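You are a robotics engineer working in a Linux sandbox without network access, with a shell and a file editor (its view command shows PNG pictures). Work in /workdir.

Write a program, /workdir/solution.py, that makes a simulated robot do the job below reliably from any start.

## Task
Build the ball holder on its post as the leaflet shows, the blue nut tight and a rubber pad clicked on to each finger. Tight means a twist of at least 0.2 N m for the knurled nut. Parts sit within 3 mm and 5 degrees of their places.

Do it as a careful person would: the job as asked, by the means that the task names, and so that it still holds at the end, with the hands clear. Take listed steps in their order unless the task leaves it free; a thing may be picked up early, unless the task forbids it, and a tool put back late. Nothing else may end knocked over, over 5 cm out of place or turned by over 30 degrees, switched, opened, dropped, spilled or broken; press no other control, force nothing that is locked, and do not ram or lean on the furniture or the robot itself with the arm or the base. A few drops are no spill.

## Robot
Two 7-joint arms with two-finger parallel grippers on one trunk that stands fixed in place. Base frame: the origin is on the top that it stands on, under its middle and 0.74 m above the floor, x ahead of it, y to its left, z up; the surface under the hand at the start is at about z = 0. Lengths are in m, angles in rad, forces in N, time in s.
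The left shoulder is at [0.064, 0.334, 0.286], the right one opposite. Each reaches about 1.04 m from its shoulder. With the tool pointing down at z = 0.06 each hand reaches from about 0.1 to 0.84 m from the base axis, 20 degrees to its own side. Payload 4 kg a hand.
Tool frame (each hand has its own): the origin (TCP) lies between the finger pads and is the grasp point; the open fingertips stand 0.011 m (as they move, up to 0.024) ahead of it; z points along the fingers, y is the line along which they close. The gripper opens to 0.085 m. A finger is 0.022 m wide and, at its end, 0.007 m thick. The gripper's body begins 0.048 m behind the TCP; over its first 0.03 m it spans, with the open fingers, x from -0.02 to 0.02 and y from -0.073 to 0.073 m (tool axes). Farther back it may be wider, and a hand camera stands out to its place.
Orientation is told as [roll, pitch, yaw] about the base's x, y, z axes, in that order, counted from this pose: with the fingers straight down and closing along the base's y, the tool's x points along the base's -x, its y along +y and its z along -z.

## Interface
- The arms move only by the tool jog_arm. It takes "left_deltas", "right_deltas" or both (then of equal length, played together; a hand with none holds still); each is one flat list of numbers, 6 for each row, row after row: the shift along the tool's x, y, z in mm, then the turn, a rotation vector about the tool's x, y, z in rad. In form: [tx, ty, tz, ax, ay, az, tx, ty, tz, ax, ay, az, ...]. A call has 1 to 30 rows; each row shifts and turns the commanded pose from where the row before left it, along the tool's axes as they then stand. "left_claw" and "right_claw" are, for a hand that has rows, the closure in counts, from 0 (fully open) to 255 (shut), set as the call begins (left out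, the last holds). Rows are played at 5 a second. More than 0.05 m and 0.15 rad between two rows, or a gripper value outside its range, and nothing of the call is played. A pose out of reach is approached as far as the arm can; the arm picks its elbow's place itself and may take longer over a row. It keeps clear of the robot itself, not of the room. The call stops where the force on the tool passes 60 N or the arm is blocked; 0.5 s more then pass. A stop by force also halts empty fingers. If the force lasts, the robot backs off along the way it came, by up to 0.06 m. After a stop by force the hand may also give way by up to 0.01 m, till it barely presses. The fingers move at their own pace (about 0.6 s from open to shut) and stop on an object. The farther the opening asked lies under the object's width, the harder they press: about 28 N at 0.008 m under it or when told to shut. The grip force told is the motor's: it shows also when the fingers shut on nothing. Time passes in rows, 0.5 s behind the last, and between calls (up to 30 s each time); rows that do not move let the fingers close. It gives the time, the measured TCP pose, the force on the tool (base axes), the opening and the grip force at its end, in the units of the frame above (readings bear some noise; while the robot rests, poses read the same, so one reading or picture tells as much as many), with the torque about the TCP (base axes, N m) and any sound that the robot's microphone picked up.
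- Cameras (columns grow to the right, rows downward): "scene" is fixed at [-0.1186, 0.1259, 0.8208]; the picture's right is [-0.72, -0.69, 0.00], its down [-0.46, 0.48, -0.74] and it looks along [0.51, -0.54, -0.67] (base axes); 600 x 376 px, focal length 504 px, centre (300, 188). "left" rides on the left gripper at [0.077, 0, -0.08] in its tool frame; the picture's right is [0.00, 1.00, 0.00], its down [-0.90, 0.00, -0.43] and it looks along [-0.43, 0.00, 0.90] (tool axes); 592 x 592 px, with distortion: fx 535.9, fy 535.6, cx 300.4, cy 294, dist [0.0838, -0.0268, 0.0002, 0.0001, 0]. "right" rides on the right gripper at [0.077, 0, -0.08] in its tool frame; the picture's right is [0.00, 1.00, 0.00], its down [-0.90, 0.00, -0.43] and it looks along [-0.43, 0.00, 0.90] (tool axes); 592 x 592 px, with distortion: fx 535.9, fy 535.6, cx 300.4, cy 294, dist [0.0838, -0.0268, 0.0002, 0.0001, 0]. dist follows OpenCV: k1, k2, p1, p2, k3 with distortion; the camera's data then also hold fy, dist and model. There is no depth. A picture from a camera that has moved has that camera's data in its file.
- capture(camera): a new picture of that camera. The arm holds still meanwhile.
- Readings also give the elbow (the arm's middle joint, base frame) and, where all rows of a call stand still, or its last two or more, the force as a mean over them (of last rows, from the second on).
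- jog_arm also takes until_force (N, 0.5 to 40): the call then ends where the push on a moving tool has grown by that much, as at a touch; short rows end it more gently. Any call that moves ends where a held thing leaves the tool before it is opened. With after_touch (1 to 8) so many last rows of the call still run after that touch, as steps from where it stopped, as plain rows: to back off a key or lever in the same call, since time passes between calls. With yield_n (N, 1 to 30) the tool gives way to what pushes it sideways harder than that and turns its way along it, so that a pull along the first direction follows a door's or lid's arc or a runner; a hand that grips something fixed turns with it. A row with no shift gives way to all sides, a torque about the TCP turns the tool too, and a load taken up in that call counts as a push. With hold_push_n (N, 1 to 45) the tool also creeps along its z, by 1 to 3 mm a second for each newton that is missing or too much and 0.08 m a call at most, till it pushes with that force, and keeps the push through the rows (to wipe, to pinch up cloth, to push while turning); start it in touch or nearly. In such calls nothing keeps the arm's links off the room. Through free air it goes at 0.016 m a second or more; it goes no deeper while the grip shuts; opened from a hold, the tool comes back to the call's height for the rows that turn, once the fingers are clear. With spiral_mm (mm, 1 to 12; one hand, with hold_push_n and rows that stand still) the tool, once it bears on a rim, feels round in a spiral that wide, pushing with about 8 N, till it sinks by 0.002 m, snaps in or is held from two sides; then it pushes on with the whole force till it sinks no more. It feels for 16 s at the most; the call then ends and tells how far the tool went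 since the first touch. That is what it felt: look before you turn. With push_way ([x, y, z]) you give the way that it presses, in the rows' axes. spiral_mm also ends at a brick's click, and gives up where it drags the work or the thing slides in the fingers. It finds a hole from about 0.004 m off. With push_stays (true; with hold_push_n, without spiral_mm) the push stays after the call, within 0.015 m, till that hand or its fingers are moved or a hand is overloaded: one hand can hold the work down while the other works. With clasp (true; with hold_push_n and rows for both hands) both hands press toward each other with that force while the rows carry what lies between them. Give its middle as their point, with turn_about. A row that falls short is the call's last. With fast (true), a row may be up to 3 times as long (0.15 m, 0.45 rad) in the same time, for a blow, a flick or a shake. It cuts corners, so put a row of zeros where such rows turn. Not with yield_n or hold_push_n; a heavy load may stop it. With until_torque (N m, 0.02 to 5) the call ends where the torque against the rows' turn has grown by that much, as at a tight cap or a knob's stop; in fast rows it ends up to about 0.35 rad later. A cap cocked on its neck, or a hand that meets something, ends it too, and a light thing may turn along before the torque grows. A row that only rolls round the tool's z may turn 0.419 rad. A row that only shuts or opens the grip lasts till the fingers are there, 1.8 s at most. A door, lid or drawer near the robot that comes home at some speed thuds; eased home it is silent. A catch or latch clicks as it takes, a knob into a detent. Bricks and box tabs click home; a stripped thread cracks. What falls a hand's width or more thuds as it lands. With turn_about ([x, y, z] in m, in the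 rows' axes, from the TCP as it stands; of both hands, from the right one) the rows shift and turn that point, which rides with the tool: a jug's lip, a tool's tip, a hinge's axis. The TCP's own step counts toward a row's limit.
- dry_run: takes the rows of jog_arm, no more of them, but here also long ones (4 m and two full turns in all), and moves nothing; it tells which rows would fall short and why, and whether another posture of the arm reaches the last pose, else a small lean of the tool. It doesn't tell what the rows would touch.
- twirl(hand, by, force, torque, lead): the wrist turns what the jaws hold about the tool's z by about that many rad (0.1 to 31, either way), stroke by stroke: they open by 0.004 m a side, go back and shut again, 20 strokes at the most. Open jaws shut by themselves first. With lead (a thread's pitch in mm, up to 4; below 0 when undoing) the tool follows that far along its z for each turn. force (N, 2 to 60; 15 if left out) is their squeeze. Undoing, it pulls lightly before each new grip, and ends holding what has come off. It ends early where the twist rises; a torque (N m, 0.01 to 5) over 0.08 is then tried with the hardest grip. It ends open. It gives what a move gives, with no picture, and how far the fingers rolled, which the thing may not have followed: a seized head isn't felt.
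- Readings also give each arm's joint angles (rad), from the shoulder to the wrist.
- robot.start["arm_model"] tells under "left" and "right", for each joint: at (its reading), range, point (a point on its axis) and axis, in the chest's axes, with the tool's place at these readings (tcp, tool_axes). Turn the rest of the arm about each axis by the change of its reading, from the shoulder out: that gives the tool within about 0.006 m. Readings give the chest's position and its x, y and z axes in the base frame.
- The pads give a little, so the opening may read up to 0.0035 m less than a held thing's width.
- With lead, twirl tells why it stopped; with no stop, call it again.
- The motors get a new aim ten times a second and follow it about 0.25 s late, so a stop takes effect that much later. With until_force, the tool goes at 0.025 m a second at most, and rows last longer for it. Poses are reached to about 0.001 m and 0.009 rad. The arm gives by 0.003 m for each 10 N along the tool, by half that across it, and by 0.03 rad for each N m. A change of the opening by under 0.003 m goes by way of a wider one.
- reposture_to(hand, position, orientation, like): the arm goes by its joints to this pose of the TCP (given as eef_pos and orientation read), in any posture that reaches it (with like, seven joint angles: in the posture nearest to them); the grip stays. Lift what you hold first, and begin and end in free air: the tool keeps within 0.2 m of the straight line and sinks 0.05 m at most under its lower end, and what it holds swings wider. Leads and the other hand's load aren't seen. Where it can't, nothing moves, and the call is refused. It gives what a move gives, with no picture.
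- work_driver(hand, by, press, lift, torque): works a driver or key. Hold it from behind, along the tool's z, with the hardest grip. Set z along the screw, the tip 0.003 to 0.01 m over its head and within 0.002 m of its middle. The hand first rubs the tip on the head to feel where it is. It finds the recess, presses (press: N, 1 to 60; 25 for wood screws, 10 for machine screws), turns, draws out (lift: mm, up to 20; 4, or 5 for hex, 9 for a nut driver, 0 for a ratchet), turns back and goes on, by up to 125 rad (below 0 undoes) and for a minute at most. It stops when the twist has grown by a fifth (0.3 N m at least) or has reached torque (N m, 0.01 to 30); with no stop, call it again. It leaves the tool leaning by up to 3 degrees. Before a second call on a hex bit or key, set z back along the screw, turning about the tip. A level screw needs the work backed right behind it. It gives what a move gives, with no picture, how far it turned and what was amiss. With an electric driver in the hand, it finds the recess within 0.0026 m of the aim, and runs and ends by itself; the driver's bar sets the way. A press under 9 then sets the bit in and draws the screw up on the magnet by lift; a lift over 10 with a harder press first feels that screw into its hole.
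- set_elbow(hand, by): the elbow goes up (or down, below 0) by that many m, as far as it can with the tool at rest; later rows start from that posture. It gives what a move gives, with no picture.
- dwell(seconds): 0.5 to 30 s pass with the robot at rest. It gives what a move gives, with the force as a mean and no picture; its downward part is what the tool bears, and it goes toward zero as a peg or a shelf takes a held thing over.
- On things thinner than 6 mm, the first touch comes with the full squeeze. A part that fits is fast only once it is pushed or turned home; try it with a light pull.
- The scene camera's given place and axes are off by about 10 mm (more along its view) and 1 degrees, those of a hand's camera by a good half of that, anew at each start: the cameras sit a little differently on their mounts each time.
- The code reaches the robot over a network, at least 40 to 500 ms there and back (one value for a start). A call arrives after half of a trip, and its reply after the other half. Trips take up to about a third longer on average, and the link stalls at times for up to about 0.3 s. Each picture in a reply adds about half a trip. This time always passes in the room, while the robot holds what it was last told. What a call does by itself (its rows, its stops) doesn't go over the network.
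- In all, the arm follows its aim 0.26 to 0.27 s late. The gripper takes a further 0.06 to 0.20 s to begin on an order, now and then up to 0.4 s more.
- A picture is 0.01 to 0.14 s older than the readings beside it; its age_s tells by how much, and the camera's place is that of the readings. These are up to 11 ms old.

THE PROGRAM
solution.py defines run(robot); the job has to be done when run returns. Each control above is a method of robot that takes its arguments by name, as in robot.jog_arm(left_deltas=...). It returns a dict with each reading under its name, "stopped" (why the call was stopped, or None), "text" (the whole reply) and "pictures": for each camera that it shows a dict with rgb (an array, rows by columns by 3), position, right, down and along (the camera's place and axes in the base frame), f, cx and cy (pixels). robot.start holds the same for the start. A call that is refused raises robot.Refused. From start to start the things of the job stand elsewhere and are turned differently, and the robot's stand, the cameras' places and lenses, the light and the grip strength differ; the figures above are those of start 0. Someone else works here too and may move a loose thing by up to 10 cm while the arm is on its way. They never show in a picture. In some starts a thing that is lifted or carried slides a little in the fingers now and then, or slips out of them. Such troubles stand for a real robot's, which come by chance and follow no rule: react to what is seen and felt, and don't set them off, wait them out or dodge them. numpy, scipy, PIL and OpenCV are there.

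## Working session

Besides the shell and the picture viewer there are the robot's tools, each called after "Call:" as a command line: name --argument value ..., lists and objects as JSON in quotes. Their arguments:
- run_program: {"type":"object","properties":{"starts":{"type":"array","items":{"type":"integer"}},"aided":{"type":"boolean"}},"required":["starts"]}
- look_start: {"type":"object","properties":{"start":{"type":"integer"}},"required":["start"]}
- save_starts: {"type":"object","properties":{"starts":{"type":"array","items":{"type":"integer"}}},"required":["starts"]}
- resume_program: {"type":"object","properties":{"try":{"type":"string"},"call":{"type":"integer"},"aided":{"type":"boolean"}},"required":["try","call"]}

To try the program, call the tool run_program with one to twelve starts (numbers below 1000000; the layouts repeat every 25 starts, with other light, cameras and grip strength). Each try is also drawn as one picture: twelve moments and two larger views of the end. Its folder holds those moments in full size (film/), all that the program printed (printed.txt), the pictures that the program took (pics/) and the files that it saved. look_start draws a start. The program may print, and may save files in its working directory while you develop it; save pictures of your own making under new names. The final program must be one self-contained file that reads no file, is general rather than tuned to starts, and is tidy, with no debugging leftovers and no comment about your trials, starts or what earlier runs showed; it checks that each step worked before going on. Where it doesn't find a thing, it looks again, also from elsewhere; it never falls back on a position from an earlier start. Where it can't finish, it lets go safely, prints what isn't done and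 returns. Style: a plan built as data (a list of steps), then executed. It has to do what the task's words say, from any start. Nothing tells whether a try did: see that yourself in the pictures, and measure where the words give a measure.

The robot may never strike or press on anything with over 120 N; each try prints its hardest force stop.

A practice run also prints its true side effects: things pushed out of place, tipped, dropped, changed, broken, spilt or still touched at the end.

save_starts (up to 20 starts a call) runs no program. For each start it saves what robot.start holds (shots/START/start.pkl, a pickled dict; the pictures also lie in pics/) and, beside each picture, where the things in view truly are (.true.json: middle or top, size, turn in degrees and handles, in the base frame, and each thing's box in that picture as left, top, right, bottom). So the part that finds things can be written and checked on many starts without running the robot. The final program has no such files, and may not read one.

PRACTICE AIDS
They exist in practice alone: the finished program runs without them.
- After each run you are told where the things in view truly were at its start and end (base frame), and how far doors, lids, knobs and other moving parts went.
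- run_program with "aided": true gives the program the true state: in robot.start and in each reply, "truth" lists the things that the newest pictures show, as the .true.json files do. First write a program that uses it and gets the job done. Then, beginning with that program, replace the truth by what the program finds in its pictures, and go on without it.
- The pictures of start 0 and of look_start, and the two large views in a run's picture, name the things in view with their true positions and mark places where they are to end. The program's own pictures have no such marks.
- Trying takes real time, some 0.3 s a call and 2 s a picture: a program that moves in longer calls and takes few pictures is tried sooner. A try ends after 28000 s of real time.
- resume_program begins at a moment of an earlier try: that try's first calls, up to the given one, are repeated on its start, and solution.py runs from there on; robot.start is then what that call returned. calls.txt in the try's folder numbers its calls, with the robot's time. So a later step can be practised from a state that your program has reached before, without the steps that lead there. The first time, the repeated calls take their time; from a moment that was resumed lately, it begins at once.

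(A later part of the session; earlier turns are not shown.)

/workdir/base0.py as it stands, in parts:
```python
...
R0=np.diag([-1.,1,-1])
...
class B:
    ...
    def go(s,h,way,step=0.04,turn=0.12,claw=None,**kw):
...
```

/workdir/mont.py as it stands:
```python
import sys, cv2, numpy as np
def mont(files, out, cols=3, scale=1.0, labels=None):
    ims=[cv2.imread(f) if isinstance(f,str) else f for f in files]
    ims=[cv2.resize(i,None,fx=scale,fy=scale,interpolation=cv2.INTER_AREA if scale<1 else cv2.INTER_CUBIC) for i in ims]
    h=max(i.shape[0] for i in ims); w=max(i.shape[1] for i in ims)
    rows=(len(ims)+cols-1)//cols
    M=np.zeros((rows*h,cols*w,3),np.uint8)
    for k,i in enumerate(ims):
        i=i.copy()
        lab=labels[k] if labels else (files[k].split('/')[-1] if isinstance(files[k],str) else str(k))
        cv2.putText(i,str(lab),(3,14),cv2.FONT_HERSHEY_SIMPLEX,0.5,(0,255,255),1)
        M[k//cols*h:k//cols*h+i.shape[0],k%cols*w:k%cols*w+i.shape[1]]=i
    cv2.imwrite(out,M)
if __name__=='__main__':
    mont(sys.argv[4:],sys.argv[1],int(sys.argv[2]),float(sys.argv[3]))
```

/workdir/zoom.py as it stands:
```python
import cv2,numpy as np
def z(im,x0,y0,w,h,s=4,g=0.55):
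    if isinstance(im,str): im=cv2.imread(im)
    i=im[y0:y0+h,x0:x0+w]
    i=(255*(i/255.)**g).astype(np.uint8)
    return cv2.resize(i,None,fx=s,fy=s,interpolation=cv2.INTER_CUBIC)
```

View /workdir/view/a.png

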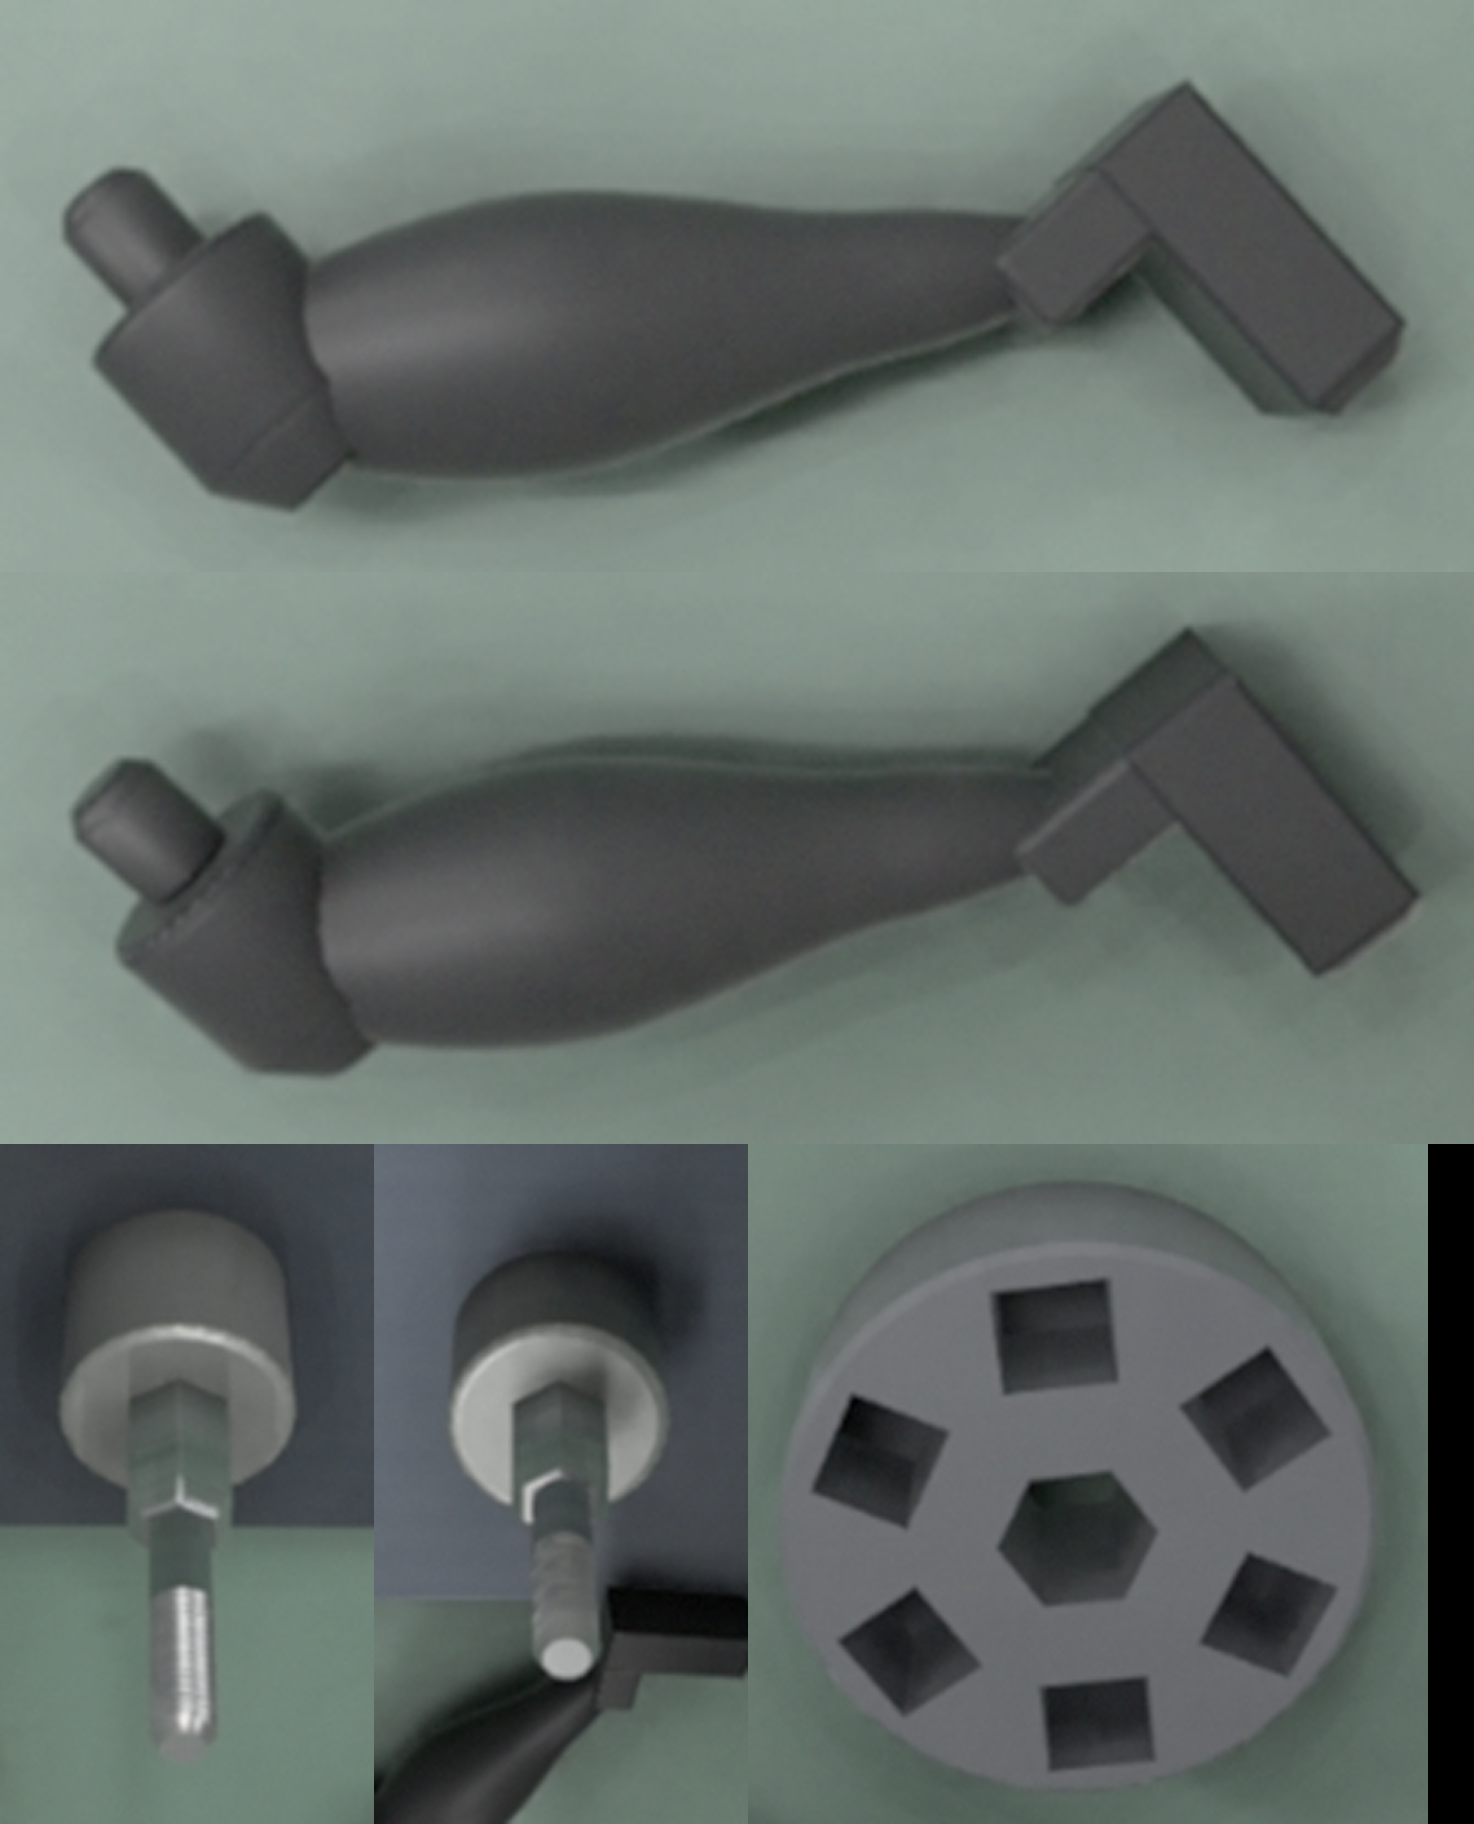

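```bash
cd /workdir; cat > off.py <<'E'
"""offline shape / calibration fitting"""
import numpy as np, cv2, pickle
from scipy.spatial.transform import Rotation as Rot
from scipy.optimize import least_squares
from scipy.ndimage import map_coordinates, gaussian_filter1d
def rot(v): return Rot.from_rotvec(v).as_matrix()
def Rz(a): return rot([0,0,a])
class V:
    def __init__(s,pic):
        s.pic=pic; s.rgb=pic['rgb']; s.im=s.rgb.astype(np.float32)
        R=np.array([pic['right'],pic['down'],pic['along']]).T; u,_,vt=np.linalg.svd(R); s.R=u@vt; s.c=np.array(pic['position'])*1000
    def cam(s,he): return s.R@rot(he[3:6]/1000), s.c+s.R@he[:3]
    def proj(s,X,he):
        R,c=s.cam(he); q=(X-c)@R; x=q[:,0]/q[:,2]; y=q[:,1]/q[:,2]; k=np.array(s.pic['dist'],float); r2=x*x+y*y
        f=1; 
        if len(he)>6: f=1+he[6]/1000
        if len(he)>9: k[0]+=he[9]/1000
        g=1+k[0]*r2+k[1]*r2*r2
        u=np.c_[s.pic['f']*f*(x*g+2*k[2]*x*y+k[3]*(r2+2*x*x))+s.pic['cx'], s.pic['fy']*f*(y*g+k[2]*(r2+2*y*y)+2*k[3]*x*y)+s.pic['cy']]
        if len(he)>8: u=u+he[7:9]
        return u
    def onplane(s,uv,z,he):
        p=s.pic; K=np.array([[p['f'],0,p['cx']],[0,p['fy'],p['cy']],[0,0,1]])
        n=cv2.undistortPoints(np.array(uv,float).reshape(-1,1,2),K,np.array(p['dist'])).reshape(-1,2)
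        R,c=s.cam(he); d=np.c_[n,np.ones(len(n))]@R.T
        return c+d*((z-c[2])/d[:,2])[:,None]
def ring(r,z,n=48,c=(0,0),a0=0):
    a=a0+np.arange(n)*2*np.pi/n; return np.c_[c[0]+r*np.cos(a),c[1]+r*np.sin(a),np.full(n,z)]
def rect(x0,x1,y0,y1,z): return np.array([[x0,y0,z],[x1,y0,z],[x1,y1,z],[x0,y1,z]],float)
def box(x0,x1,y0,y1,z0,z1): return np.vstack([rect(x0,x1,y0,y1,z0),rect(x0,x1,y0,y1,z1)])
def lathe(prof,c=(0,0),n=48): return np.vstack([ring(r,z,n,c) for r,z in prof])
def samples(parts,uv,step=3):
    """parts: list of (kind,verts,pol); kind 'solid'(union silhouette) / 'loop' / 'hide' / 'hull'"""
    o=np.cumsum([0]+[len(p[1]) for p in parts]); hulls={}
    for k,p in enumerate(parts):
        u=uv[o[k]:o[k+1]].astype(np.float32)
        idx=np.arange(len(u)) if p[0]=='loop' else cv2.convexHull(u,returnPoints=False).ravel()
        w=u[idx]; A=np.sum(w[:,0]*np.roll(w[:,1],-1)-w[:,1]*np.roll(w[:,0],-1))
        hulls[k]=(idx if A>0 else idx[::-1])+o[k]
    out=[]
    for k,p in enumerate(parts):
        if p[0]=='hide': continue
        a=hulls[k]; b=np.roll(a,-1); d=uv[b]-uv[a]; L=np.linalg.norm(d,axis=1)+1e-9; cs=np.r_[0,np.cumsum(L)]
        for t in np.arange(step/2,cs[-1],step):
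            j=np.searchsorted(cs,t)-1; w=(t-cs[j])/L[j]
            if L[j]>10 and min(w,1-w)*L[j]<2: continue
            n=np.array([d[j,1],-d[j,0]])/L[j]; q=uv[a[j]]+w*d[j]
            ok=True
            for k2,p2 in enumerate(parts):
                if k2!=k and (p2[0]=='hide' or (p2[0]=='solid' and p[0]=='solid')):
                    if cv2.pointPolygonTest(uv[hulls[k2]].astype(np.float32),tuple(map(float,q+n*1.5)),False)>=0: ok=False;break
            if ok: out.append((a[j],b[j],w,n[0],n[1],p[2],k))
    return np.array(out).reshape(-1,7)
def edges(v,q,n,pol,L,mode=None):
    t=np.arange(-L-2,L+2.01,0.5); P=q[:,None]+t[None,:,None]*n[:,None]; tang=np.c_[-n[:,1],n[:,0]][:,None]
    pr=0
    for o in(-1,0,1):
        Q=(P+o*tang).astype(np.float32); pr=pr+cv2.remap(v.im,Q[...,0],Q[...,1],cv2.INTER_LINEAR,borderMode=cv2.BORDER_REPLICATE)/3
    g=gaussian_filter1d(pr,1.4,axis=1,order=1)*2
    lum=g.mean(2); gr=g[...,1]-(g[...,0]+g[...,2])/2
    s=np.where(pol[:,None]==0,np.linalg.norm(g,axis=2)/1.7,np.where(pol[:,None]==2,gr*3,lum*pol[:,None]))
    s2=s[:,4:-4]*np.exp(-0.5*(t[4:-4]/L)**2); j=s2.argmax(1)+4; i=np.arange(len(q))
    for _ in range(2): j=np.clip(j+np.argmax(np.c_[s[i,j-1],s[i,j],s[i,j+1]],1)-1,2,len(t)-3)
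    a,b,c=s[i,j-1],s[i,j],s[i,j+1]; dd=np.clip(0.5*(a-c)/np.minimum(a-2*b+c,-1e-6),-1,1)
    ok=(b>1.2)&(b>=a)&(b>=c)&(q.min(1)>5)&(q.max(1)<586)
    ok&=~((q[:,1]>355)&((q[:,0]<150)|(q[:,0]>512)))
    return t[j]+0.5*dd,ok,b
def fit(views,model,P,free,Ls=(8,5,3,2,2),step=3,verbose=True,hekey='he',ret=False):
    """P: dict name->array/scalar ; model(P,i)->parts in world (mm)"""
    def pack(P): return np.concatenate([np.atleast_1d(P[k]).astype(float) for k in free])
    def unpack(x):
        Q=dict(P); o=0
        for k in free:
            n=np.size(P[k]); Q[k]=x[o:o+n].copy() if np.ndim(P[k]) else float(x[o]); o+=n
        return Q
    x=pack(P)
    for L in Ls:
        Q=unpack(x); obs=[]
        for i,v in enumerate(views):
            parts=model(Q,i); X=np.vstack([p[1] for p in parts]); uv=v.proj(X,Q[hekey]); S=samples(parts,uv,step)
            a,b,w=S[:,0].astype(int),S[:,1].astype(int),S[:,2:3]; q=v.proj(X[a]*(1-w)+X[b]*w,Q[hekey]); n=S[:,3:5]
            d,ok,st=edges(v,q,n,S[:,5],L)
            obs.append((a[ok],b[ok],w[ok],n[ok],(q+n*d[:,None])[ok],S[ok,5],S[ok,6]))
        def res(x):
            Q=unpack(x); r=[]
            for i,(v,(a,b,w,n,e,pol,_)) in enumerate(zip(views,obs)):
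                X=np.vstack([p[1] for p in model(Q,i)])
                r.append(np.sum((v.proj(X[a]*(1-w)+X[b]*w,Q[hekey])-e)*n,1)+Q.get('bias',0)*np.where(pol==2,0,pol))
            return np.concatenate(r)
        for it in range(2):
            r=res(x); J=np.array([(res(x+np.eye(len(x))[k]*0.01)-r)/0.01 for k in range(len(x))]).T
            dx=np.zeros(len(x))
            for _ in range(8):
                e=r+J@dx; W=1/(1+(e/(0.2*L))**2); H=(J*W[:,None]).T@J+1e-3*np.eye(len(x)); dx=-np.linalg.solve(H,(J*W[:,None]).T@r)
            x=x+dx
    r=res(x); Q=unpack(x); sd=np.sqrt(np.diag(np.linalg.inv(H)))*0.3
    if verbose:
        o=np.cumsum([0]+[len(ob[0]) for ob in obs]); print('med res per view',[round(float(np.median(abs(r[o[i]:o[i+1]]))),2) if o[i+1]>o[i] else None for i in range(len(obs))])
        k0=0
        for k in free:
            n=np.size(P[k]); print(k,np.round(Q[k],2),'+-',np.round(sd[k0:k0+n].max(),2),end='; '); k0+=n
        print()
    return (Q,obs) if ret else Q
def draw(v,parts,he,s=3,pad=15,g=0.6):
    X=np.vstack([p[1] for p in parts]); uv=v.proj(X,he); S=samples(parts,uv,2)
    q=uv[S[:,0].astype(int)]*(1-S[:,2:3])+uv[S[:,1].astype(int)]*S[:,2:3]
    x0,y0=np.clip(q.min(0)-pad,0,580).astype(int); x1,y1=np.clip(q.max(0)+pad,10,592).astype(int)
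    im=cv2.resize((255*(v.rgb[y0:y1,x0:x1,::-1]/255.)**g).astype(np.uint8),None,fx=s,fy=s,interpolation=cv2.INTER_CUBIC)
    for p in q: cv2.circle(im,tuple(int(round(c)) for c in (p-[x0,y0]+0.5)*s-0.5),1,(0,0,255),-1)
    return im
E
cat > cal1.py <<'E'
from off import *
L=pickle.load(open('runs/005_start1/log.pkl','rb')); VS=[V(l['pic']) for l in L]
# rough hand-eye from orange pads
pads=np.array([[113,268],[218,198],[261,220],[310,-284],[364,-314],[444,-30]],float); pads=np.c_[pads,np.full(6,8.)]
obs=[]
for v in VS:
    r,g,b=v.im.transpose(2,0,1); m=((r>1.5*g)&(r>50)).astype(np.uint8)
    n,lab,st,ce=cv2.connectedComponentsWithStats(m); uv=v.proj(pads,np.zeros(6))
    for k in range(1,n):
        x,y,w,h,a=st[k]
        if a>400 and x>1 and y>1 and x+w<590 and y+h<590 and a/(w*h)>0.72:
            d=np.linalg.norm(uv-ce[k],axis=1)
            if d.min()<40: obs.append((v,d.argmin(),ce[k]))
f=lambda he: np.concatenate([v.proj(pads[[j]],he)[0]-c for v,j,c in obs])
s=least_squares(f,np.zeros(6),loss='soft_l1'); print(len(obs),s.x,np.median(abs(s.fun)))
he=s.x
print(VS[0].onplane(np.array([[163,119],[314,121],[300,254],[170,254],[173,133],[302,135],[292,248],[177,247]])/0.75,8,he))
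print(VS[17+5].onplane((np.array([[985,575],[1272,578],[1268,723],[985,719],[1020,595],[1045,595],[1045,618],[1020,618],[1116,597],[1212,598]])-[888,444])/0.75,22,he))
pickle.dump(he,open('he0.pkl','wb'))
print([ (i,l['tag']) for i,l in enumerate(L)])
E
python3 cal1.py
```

```text
20 [-6.54988197  8.98560641 -3.12928177  0.35925079  0.16781294 -9.40662944] 0.4172183531804734
[[264.79211685 -28.80680876   8.        ]
 [264.87437834  68.60407936   8.        ]
 [363.42452796  68.72200356   8.        ]
 [365.03574527 -29.0589938    8.        ]
 [273.67457362 -22.78561188   8.        ]
 [273.91620798  61.81039485   8.        ]
 [358.40798068  62.34263903   8.        ]
 [358.9522073  -23.56583383   8.        ]]
[[ 355.33134649 -263.05817216   22.        ]
 [ 355.15696411 -127.64378062   22.        ]
 [ 423.91982686 -127.4792296    22.        ]
 [ 423.96778957 -263.08488225   22.        ]
 [ 364.37498447 -246.66198159   22.        ]
 [ 364.15916395 -234.8119993    22.        ]
 [ 375.07276007 -234.77762347   22.        ]
 [ 375.27092853 -246.666632     22.        ]
 [ 364.59469167 -200.92224984   22.        ]
 [ 364.62740483 -155.26800043   22.        ]]
[(0, 'post'), (1, 'post'), (2, 'post'), (3, 'post'), (4, 'post'), (5, 'post'), (6, 'post'), (7, 'post'), (8, 'post'), (9, 'post'), (10, 'post'), (11, 'post'), (12, 'hub'), (13, 'hub'), (14, 'hub'), (15, 'finger'), (16, 'finger'), (17, 'finger'), (18, 'finger'), (19, 'finger'), (20, 'pad'), (21, 'pad'), (22, 'stand'), (23, 'stand'), (24, 'stand'), (25, 'nut'), (26, 'nut'), (27, 'disc'), (28, 'disc')]
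```

```bash
cd /workdir; cat > cal2.py <<'E'
from off import *
from mont import mont
L=pickle.load(open('runs/005_start1/log.pkl','rb')); VS=[V(l['pic']) for l in L]
he=pickle.load(open('he0.pkl','rb'))
def place(parts,x,y,deg,z=0):
    R=Rz(np.radians(deg)); return [(k,v@R.T+[x,y,z],p) for k,v,p in parts]
def plate(P):
    a=P['pa']; s=P['ps']
    parts=[('hull',box(-a,a,-a,a,0,P['ph']),2)]
    for sx in(-1,1):
        for sy in(-1,1): parts.append(('hull',lathe([(P['sr'],P['ph']),(P['sr'],P['sh'])],(sx*s,sy*s),24),-1))
    parts.append(('hide',lathe([(16,8),(16,35),(6,100)]),0))
    return place(parts,*P['pp'])
def hub(P):
    parts=[('hull',lathe([(P['hr'],0),(P['hr'],P['hh']-1),(P['hr']-1,P['hh'])]),2),('loop',ring(P['hx']/np.sqrt(3),P['hh'],6,a0=np.pi/6),1)]
    for k in range(6): parts.append(('loop',rect(P['hc']-P['hs']/2,P['hc']+P['hs']/2,-P['hs']/2,P['hs']/2,P['hh'])@Rz(k*np.pi/3).T,1))
    return place(parts,*P['hp'])
def stand(P):
    a,b=P['sa'],P['sb']; h=P['ss']/2
    parts=[('hull',box(-a,a,-b,b,0,P['sz']),2)]
    for k in(-1,0,1): parts.append(('loop',rect(P['sc']-h,P['sc']+h,k*P['sp']-h,k*P['sp']+h,P['sz']),1))
    return place(parts,*P['stp'])
P=dict(he=he,pa=49.,ps=42.5,ph=8.,sr=4.2,sh=9.,pp=np.array([315.,20,0]),hr=29.,hh=26.,hx=13.,hc=21.,hs=11.,hp=np.array([288.,136,-113]),
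  sa=34.,sb=68.,ss=11.,sz=22.,sc=-20.,sp=45.,stp=np.array([390.,-195,0]),bias=0.)
use=[(i,plate) for i in range(12)]+[(i,hub) for i in (3,6,7,11,12,13,14)]+[(i,stand) for i in (11,22,23,24)]
if __name__=='__main__':
    vs=[VS[i] for i,_ in use]; model=lambda P,i: use[i][1](P)
    P=fit(vs,model,P,['he','pp','hp','stp'],Ls=(8,5,3),step=6,verbose=False)
    fr=['he','pp','hp','stp','pa','ps','ph','sr','sh','hr','hh','hx','hc','hs','sa','sb','ss','sz','sc','sp']
    P=fit(vs,model,P,fr,Ls=(4,3,2),step=4)
    pickle.dump(P,open('P1.pkl','wb'))
    mont([draw(vs[i],model(P,i),P['he'],2) for i in (0,6,9,17,20,21)],'view/a.png',3)
    P['he']=np.r_[P['he'],0,0,0,0]
    P=fit(vs,model,P,fr,Ls=(2,2),step=4)
E
time python3 cal2.py
```

```text
med res per view [0.39, 0.52, 0.44, 0.32, 0.35, 0.29, 0.76, 0.33, 0.38, 0.56, 0.33, 0.36, 0.34, 0.5, 0.31, 0.36, 0.38, 0.5, 0.53, 0.32, 0.26, 0.46, 0.28]
he [-6.84  9.04 -4.2   0.49  0.6  -8.05] +- 0.1; pp [ 3.1513e+02  1.9360e+01 -3.0000e-02] +- 0.01; hp [ 288.31  135.46 -112.99] +- 0.02; stp [ 3.8991e+02 -1.9544e+02 -7.0000e-02] +- 0.01; pa 49.74 +- 0.01; ps 42.11 +- 0.01; ph 8.34 +- 0.03; sr 4.15 +- 0.01; sh 11.93 +- 0.05; hr 29.0 +- 0.01; hh 26.93 +- 0.03; hx 13.42 +- 0.02; hc 20.48 +- 0.01; hs 10.37 +- 0.01; sa 35.08 +- 0.01; sb 68.08 +- 0.02; ss 10.54 +- 0.02; sz 22.55 +- 0.02; sc -20.12 +- 0.01; sp 45.59 +- 0.02; 
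med res per view [0.39, 0.51, 0.44, 0.32, 0.34, 0.27, 0.75, 0.31, 0.4, 0.58, 0.33, 0.36, 0.22, 0.46, 0.2, 0.25, 0.25, 0.48, 0.33, 0.34, 0.25, 0.43, 0.27]
he [-6.82  9.05 -4.45  2.1   0.3  -8.17  1.84 -0.14 -0.91 -1.26] +- 0.69; pp [ 3.1514e+02  1.9350e+01 -3.0000e-02] +- 0.01; hp [ 288.29  135.45 -112.99] +- 0.02; stp [ 3.8992e+02 -1.9543e+02 -6.0000e-02] +- 0.01; pa 49.69 +- 0.01; ps 42.08 +- 0.01; ph 8.42 +- 0.03; sr 4.15 +- 0.01; sh 11.97 +- 0.05; hr 29.0 +- 0.01; hh 26.93 +- 0.03; hx 13.42 +- 0.02; hc 20.19 +- 0.01; hs 10.59 +- 0.01; sa 35.08 +- 0.01; sb 68.08 +- 0.02; ss 10.53 +- 0.02; sz 22.52 +- 0.02; sc -20.11 +- 0.01; sp 45.58 +- 0.02; 
real	0m6.243s
user	0m7.141s
sys	0m0.308s
```

View /workdir/view/a.png

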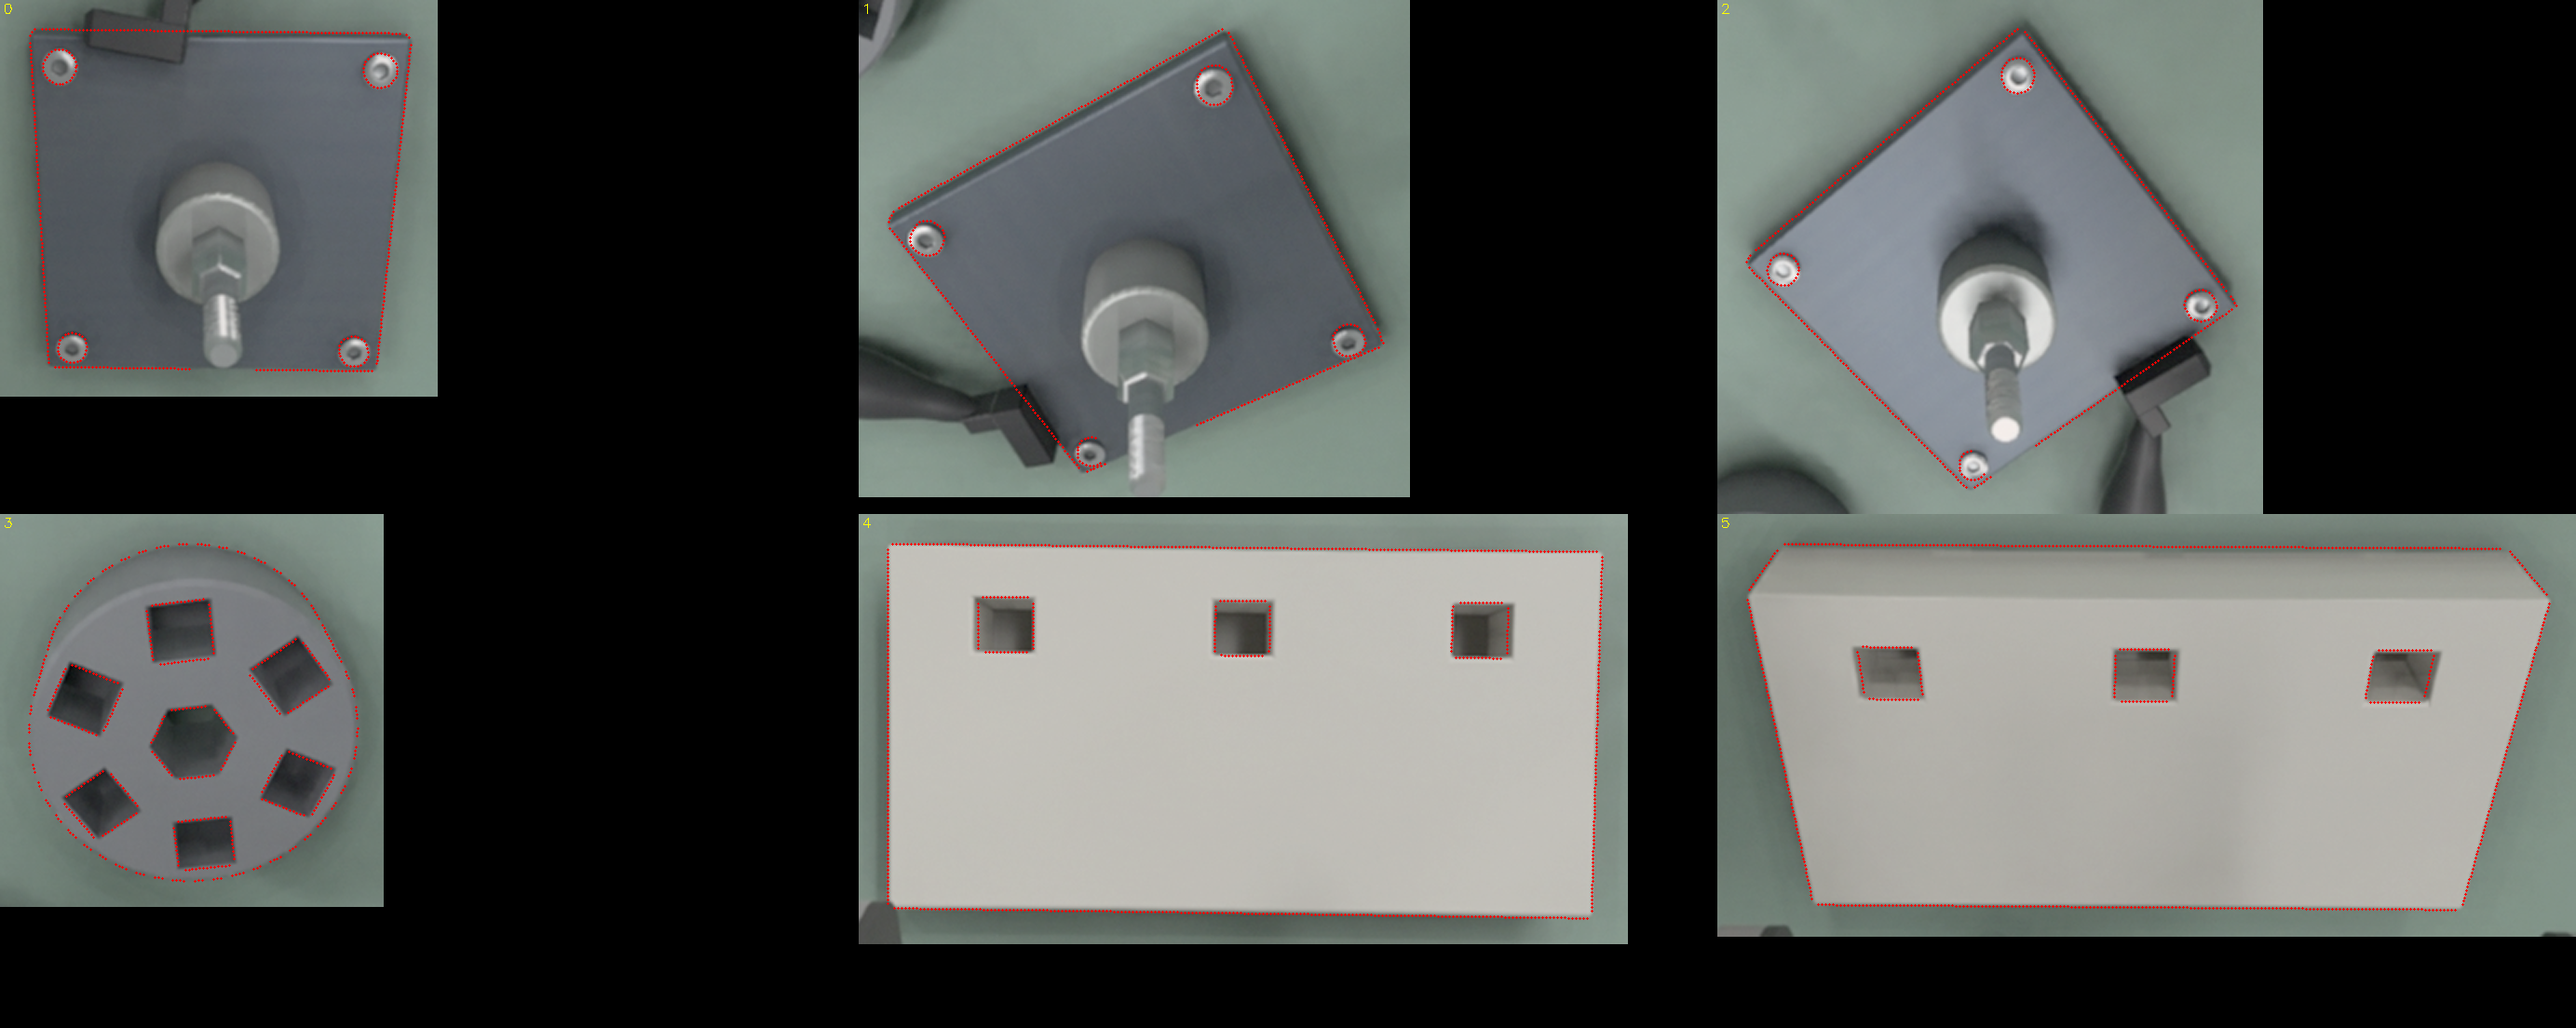

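```bash
cd /workdir; python3 - <<'E'
import re
s=open('off.py').read()
s=s.replace("""    for _ in range(2): j=""","""    pk=(s[:,4:-4]>=s[:,3:-5])&(s[:,4:-4]>s[:,5:-3])&(s[:,4:-4]>0.35*s[:,4:-4].max(1,keepdims=True))
    jo=pk.shape[1]-1-pk[:,::-1].argmax(1)+4
    j=np.where((pol==1.01)&pk.any(1),jo,j)
    for _ in range(2): j=""")
s=s.replace("""    s=np.where(pol[:,None]==0""","""    lg=gaussian_filter1d(np.log(pr.mean(2)+8),1.4,axis=1,order=1)*80
    lum=np.where(pol[:,None]==1.02,lg,lum)
    s=np.where(pol[:,None]==0""")
open('off.py','w').write(s)
E
cat > cal3.py <<'E'
from cal2 import *
P=pickle.load(open('P1.pkl','rb'))
def hub(P):
    parts=[('hull',lathe([(P['hr'],0),(P['hr'],P['hh']-1),(P['hr']-1,P['hh'])]),2),('loop',ring(P['hx']/np.sqrt(3),P['hh'],6,a0=np.pi/6),1.01)]
    for k in range(6): parts.append(('loop',rect(P['hc']-P['hs']/2,P['hc']+P['hs']/2,-P['ht']/2,P['ht']/2,P['hh'])@Rz(k*np.pi/3).T,1.01))
    return place(parts,*P['hp'])
def stand(P):
    a,b=P['sa'],P['sb']; h=P['ss']/2; g=P['st']/2
    parts=[('hull',box(-a,a,-b,b,0,P['sz']),2)]
    for k in(-1,0,1): parts.append(('loop',rect(P['sc']-h,P['sc']+h,k*P['sp']-g,k*P['sp']+g,P['sz']),1.01))
    return place(parts,*P['stp'])
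P.update(ht=11.,hs=11.,ss=11.,st=11.,sp=46.,hc=20.)
use=[(i,plate) for i in range(12)]+[(i,hub) for i in (3,6,7,11,12,13,14)]+[(i,stand) for i in (11,22,23,24)]
vs=[VS[i] for i,_ in use]; model=lambda P,i: use[i][1](P)
fr=['he','pp','hp','stp','pa','ps','ph','sr','sh','hr','hh','hx','hc','hs','ht','sa','sb','ss','st','sz','sc','sp']
P=fit(vs,model,P,fr,Ls=(3,2,2),step=4)
pickle.dump(P,open('P2.pkl','wb'))
he=P['he']
v=VS[18]
px=np.array([[1187,82],[1405,322],[1318,405],[1100,168],[1152,232],[1000,262],[1050,328],[95,195],[175,283],[95,360],[268,215],[215,492],[295,510],[355,455],[550,192],[575,472],[1020,215],[1012,315]])/4.4+[160,205]
W=v.onplane(px,10,he); W[:7]=v.onplane(px[:7],14,he)
R=Rz(np.radians(-147)); 
print(np.round((W-[488,79,9])@R,1)[:,:2].tolist())
E
python3 cal3.py
```

```text
med res per view [0.42, 0.51, 0.46, 0.32, 0.35, 0.25, 0.73, 0.33, 0.42, 0.59, 0.32, 0.38, 0.16, 0.38, 0.14, 0.26, 0.13, 0.43, 0.2, 0.25, 0.22, 0.37, 0.24]
he [-6.78  9.21 -4.2   1.03  0.38 -8.06] +- 0.09; pp [ 3.1513e+02  1.9360e+01 -3.0000e-02] +- 0.01; hp [ 288.3   135.44 -113.  ] +- 0.02; stp [ 3.8993e+02 -1.9540e+02 -9.0000e-02] +- 0.01; pa 49.74 +- 0.01; ps 42.11 +- 0.01; ph 8.36 +- 0.03; sr 4.15 +- 0.01; sh 11.97 +- 0.05; hr 29.0 +- 0.01; hh 27.0 +- 0.03; hx 13.43 +- 0.02; hc 20.51 +- 0.01; hs 9.76 +- 0.01; ht 10.75 +- 0.01; sa 35.06 +- 0.01; sb 68.04 +- 0.01; ss 10.42 +- 0.02; st 11.57 +- 0.02; sz 22.63 +- 0.02; sc -20.11 +- 0.01; sp 46.03 +- 0.02; 
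[[-35.8, 12.0], [-35.7, 35.3], [-27.1, 35.5], [-27.1, 12.3], [-26.8, 18.3], [-17.3, 12.5], [-16.8, 18.4], [27.9, -35.8], [28.0, -27.2], [36.2, -27.0], [19.6, -26.2], [36.3, -13.9], [32.9, -8.9], [26.9, -8.9], [3.1, -13.4], [15.8, 3.1], [-21.3, 11.3], [-15.9, 16.4]]
```

```bash
cd /workdir; cat > cal4.py <<'E'
from cal2 import *
P=pickle.load(open('P2.pkl','rb')); he=P['he']
S=np.array([0,6,12,18,24,30,36,42,48,54.])
def finger(P):
    c=P['tc']; a,b=P['ta']/2,P['tb']/2
    ten=np.vstack([rect(-a,a,-b,b,6),rect(-a,a,-b,b,-P['tl']+c),rect(-a+c,a-c,-b+c,b-c,-P['tl'])])
    parts=[('solid',ten,1.02),('solid',box(-a,P['hl'],-P['hw']/2,P['hw']/2,P['hz'],6),1.02)]
    k=P['kx']
    parts.append(('solid',lathe([(P['kr0'],P['kz0']),(P['kr'],P['kz1']),(P['kr'],P['kz2']-0.5),(P['kr']-0.5,P['kz2'])],(k,0),32),1.02))
    parts.append(('solid',lathe([(P['gr'],P['kz2']),(P['gr'],P['gz']-P['gc']),(P['gr']-P['gc'],P['gz'])],(k,0),24),1.02))
    e=np.radians(P['se']); A=np.array([[np.sin(e),0,-np.cos(e)],[0,1,0],[np.cos(e),0,np.sin(e)]]); o=np.array([12.,0,P['so']])
    for i in range(len(S)-1):
        parts.append(('solid',lathe([(P['sr_'][i],S[i]),(P['sr_'][i+1],S[i+1])],n=32)*[1,P['sy'],1]@A+o,1.02))
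    return parts
def posed(parts,x,R0):
    R=rot(x[3:]/100)@R0; return [(k,v@R.T+x[:3],p) for k,v,p in parts]
P.update(tc=0.7,ta=9.,tb=10.,tl=18.,hl=14.5,hw=10.,hz=0.,kx=59.5,kr0=4.,kz0=27.,kr=8.3,kz1=32.,kz2=45.,gr=3.5,gz=54.,gc=1.,se=38.,so=4.,sy=1.,sr_=np.array([3.3,4,5,6.2,8,9.3,9.8,9.3,8,6.5]))
Ra=Rz(np.radians(-147))@rot([np.pi/2,0,0]); Rb=Rz(np.radians(-85))@rot([np.pi/2,0,0])
P['fa']=np.r_[np.array([488,79,9])+Ra@[-31.5,0,-18],0,0,0]; P['fb']=np.r_[np.array([489,-198,9])+Rb@[-31.5,0,-18],0,0,0]
use=[(i,'fa',Ra) for i in (15,16,17,18,19,0,2)]+[(i,'fb',Rb) for i in (23,)]
vs=[VS[i] for i,_,_ in use]; model=lambda P,i: posed(finger(P),P[use[i][1]],use[i][2])
if __name__=='__main__':
    P=fit(vs,model,P,['fa','fb'],Ls=(6,4,3),step=4)
    P=fit(vs,model,P,['fa','fb','tc','ta','tb','tl','hl','hw','hz','kx','kr0','kz0','kr','kz1','kz2','gr','gz','gc','se','so','sr_','sy'],Ls=(4,3,2),step=2)
    pickle.dump(P,open('P3.pkl','wb'))
    mont([draw(vs[i],model(P,i),P['he'],2.7) for i in (1,2,3,4)],'view/a.png',2)
E
time python3 cal4.py
```

```text
med res per view [1.26, 1.18, 0.91, 0.89, 0.96, 0.65, 0.75, 0.45]
fa [ 5.2442e+02  8.0470e+01  6.4400e+00 -6.9300e+00  9.8500e+00 -3.2000e-01] +- 0.25; fb [ 5.0015e+02 -1.6626e+02  8.6100e+00 -1.8280e+01 -1.7200e+00 -3.9000e-01] +- 0.72; 
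med res per view [0.33, 0.25, 0.27, 0.15, 0.47, 0.64, 0.53, 0.2]
fa [523.82  81.16   6.81  -7.06   9.48  -0.81] +- 0.18; fb [ 504.26 -165.56    5.03  -12.34   -4.61    1.  ] +- 0.47; tc 1.83 +- 0.05; ta 9.63 +- 0.02; tb 9.58 +- 0.04; tl 19.76 +- 0.04; hl 14.61 +- 0.03; hw 9.47 +- 0.05; hz -0.9 +- 0.03; kx 59.6 +- 0.04; kr0 4.73 +- 0.06; kz0 26.32 +- 0.06; kr 8.19 +- 0.01; kz1 31.03 +- 0.07; kz2 44.06 +- 0.05; gr 3.78 +- 0.01; gz 53.02 +- 0.05; gc 1.36 +- 0.04; se 33.35 +- 0.05; so 3.88 +- 0.02; sr_ [ 3.28  4.66  5.28  6.38  8.04  9.47 10.25  9.86  8.51  9.08] +- 0.04; sy 1.06 +- 0.0; 
real	0m6.166s
user	0m6.704s
sys	0m0.230s
```

View /workdir/view/a.png

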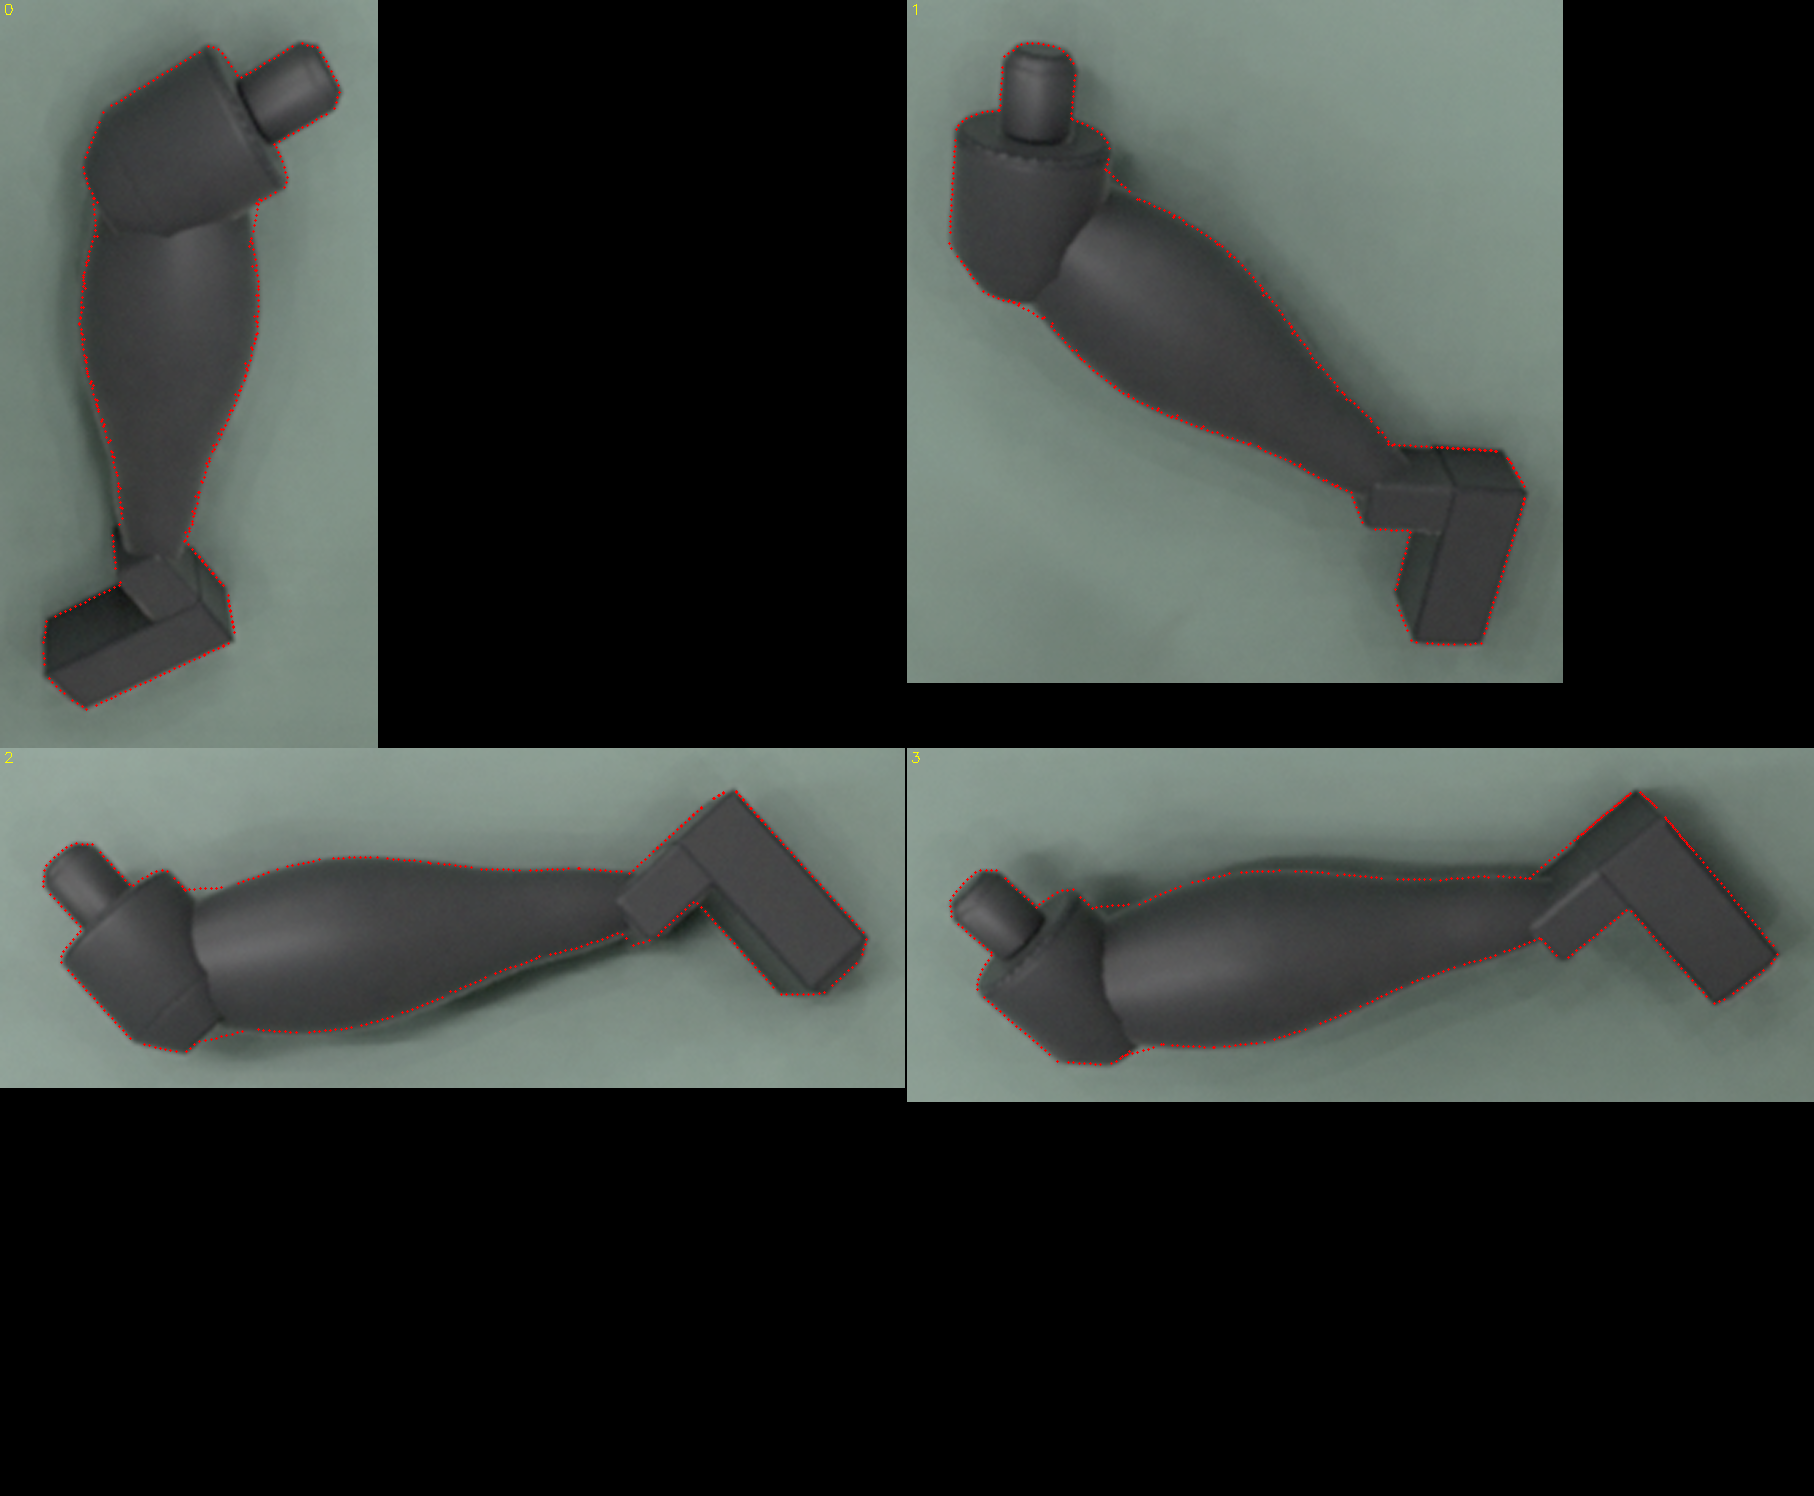

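```bash
cd /workdir
cat base0.py > solution.py; cat >> solution.py <<'E'
def run(robot):
    b=B(robot); T0=time.time(); print('wall',T0)
    def show(tag): 
        r=b.last; print(tag,'t',r['clock'],'wall %.1f'%(time.time()-T0),np.round(np.array(r['right_eef_pos'])*1000,1),r['right_orientation'],r['right_joint angles'],r['right_width'])
    b.go('left',[([0.35,0.45,0.37],R0)]); show('left')
    for pos,ori,like in [([0.35,-0.1,0.25],[0,0,0],None),([0.35,-0.1,0.25],[0,0,-2.5],[0.8,0.4,0,1.7,0,1,-0.3]),([0.35,-0.1,0.25],[0,0,2.0],[0.8,0.4,0,1.7,0,1,-2.0]),([0.35,-0.1,0.2],[0,0,-1.0],[0.0,0.6,-0.9,1.7,0.5,1,1.5])]:
        try:
            b.last=robot.reposture_to(hand='right',position=pos,orientation=ori,**({'like':like} if like else {})); show('repo')
            print([l for l in b.last['text'].split('\n') if not l.startswith(('left_','right_','chest','clock'))])
        except robot.Refused as e: print('refused',e)
    for c in (60,120,160,190,210,225,255,0):
        b.last=robot.jog_arm(right_deltas=[0]*6,right_claw=c); show('claw %d'%c)
    for d in [[1,0,0]]*4+[[-1,0,0]]*4+[[0,1,0]]*4+[[0,-1,0]]*4:
        b.last=robot.jog_arm(right_deltas=d+[0]*3); show(str(d))
    for k in range(3):
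        b.last=robot.jog_arm(right_deltas=[0,0,10,0,0,0]); show('down')
    for k in range(3):
        b.last=robot.jog_arm(right_deltas=[0,0,-20,0,0,0,0,0,10,0,0,0,0,0,5,0,0,0,0,0,3,0,0,0,0,0,2,0,0,0]); show('updown')
    for k in range(3):
        b.last=robot.jog_arm(right_deltas=[3,3,0,0,0,0,-5,-5,0,0,0,0,3,3,0,0,0,0,-1,-1,0,0,0,0]); show('dither')
    b.last=robot.jog_arm(right_deltas=[0]*180); show('30 still')
    b.last=robot.dwell(seconds=10); show('dwell')
    robot.capture(camera='right'); show('cap')
    robot.capture(camera='scene'); show('cap')
E
```

```text
(no output)
```

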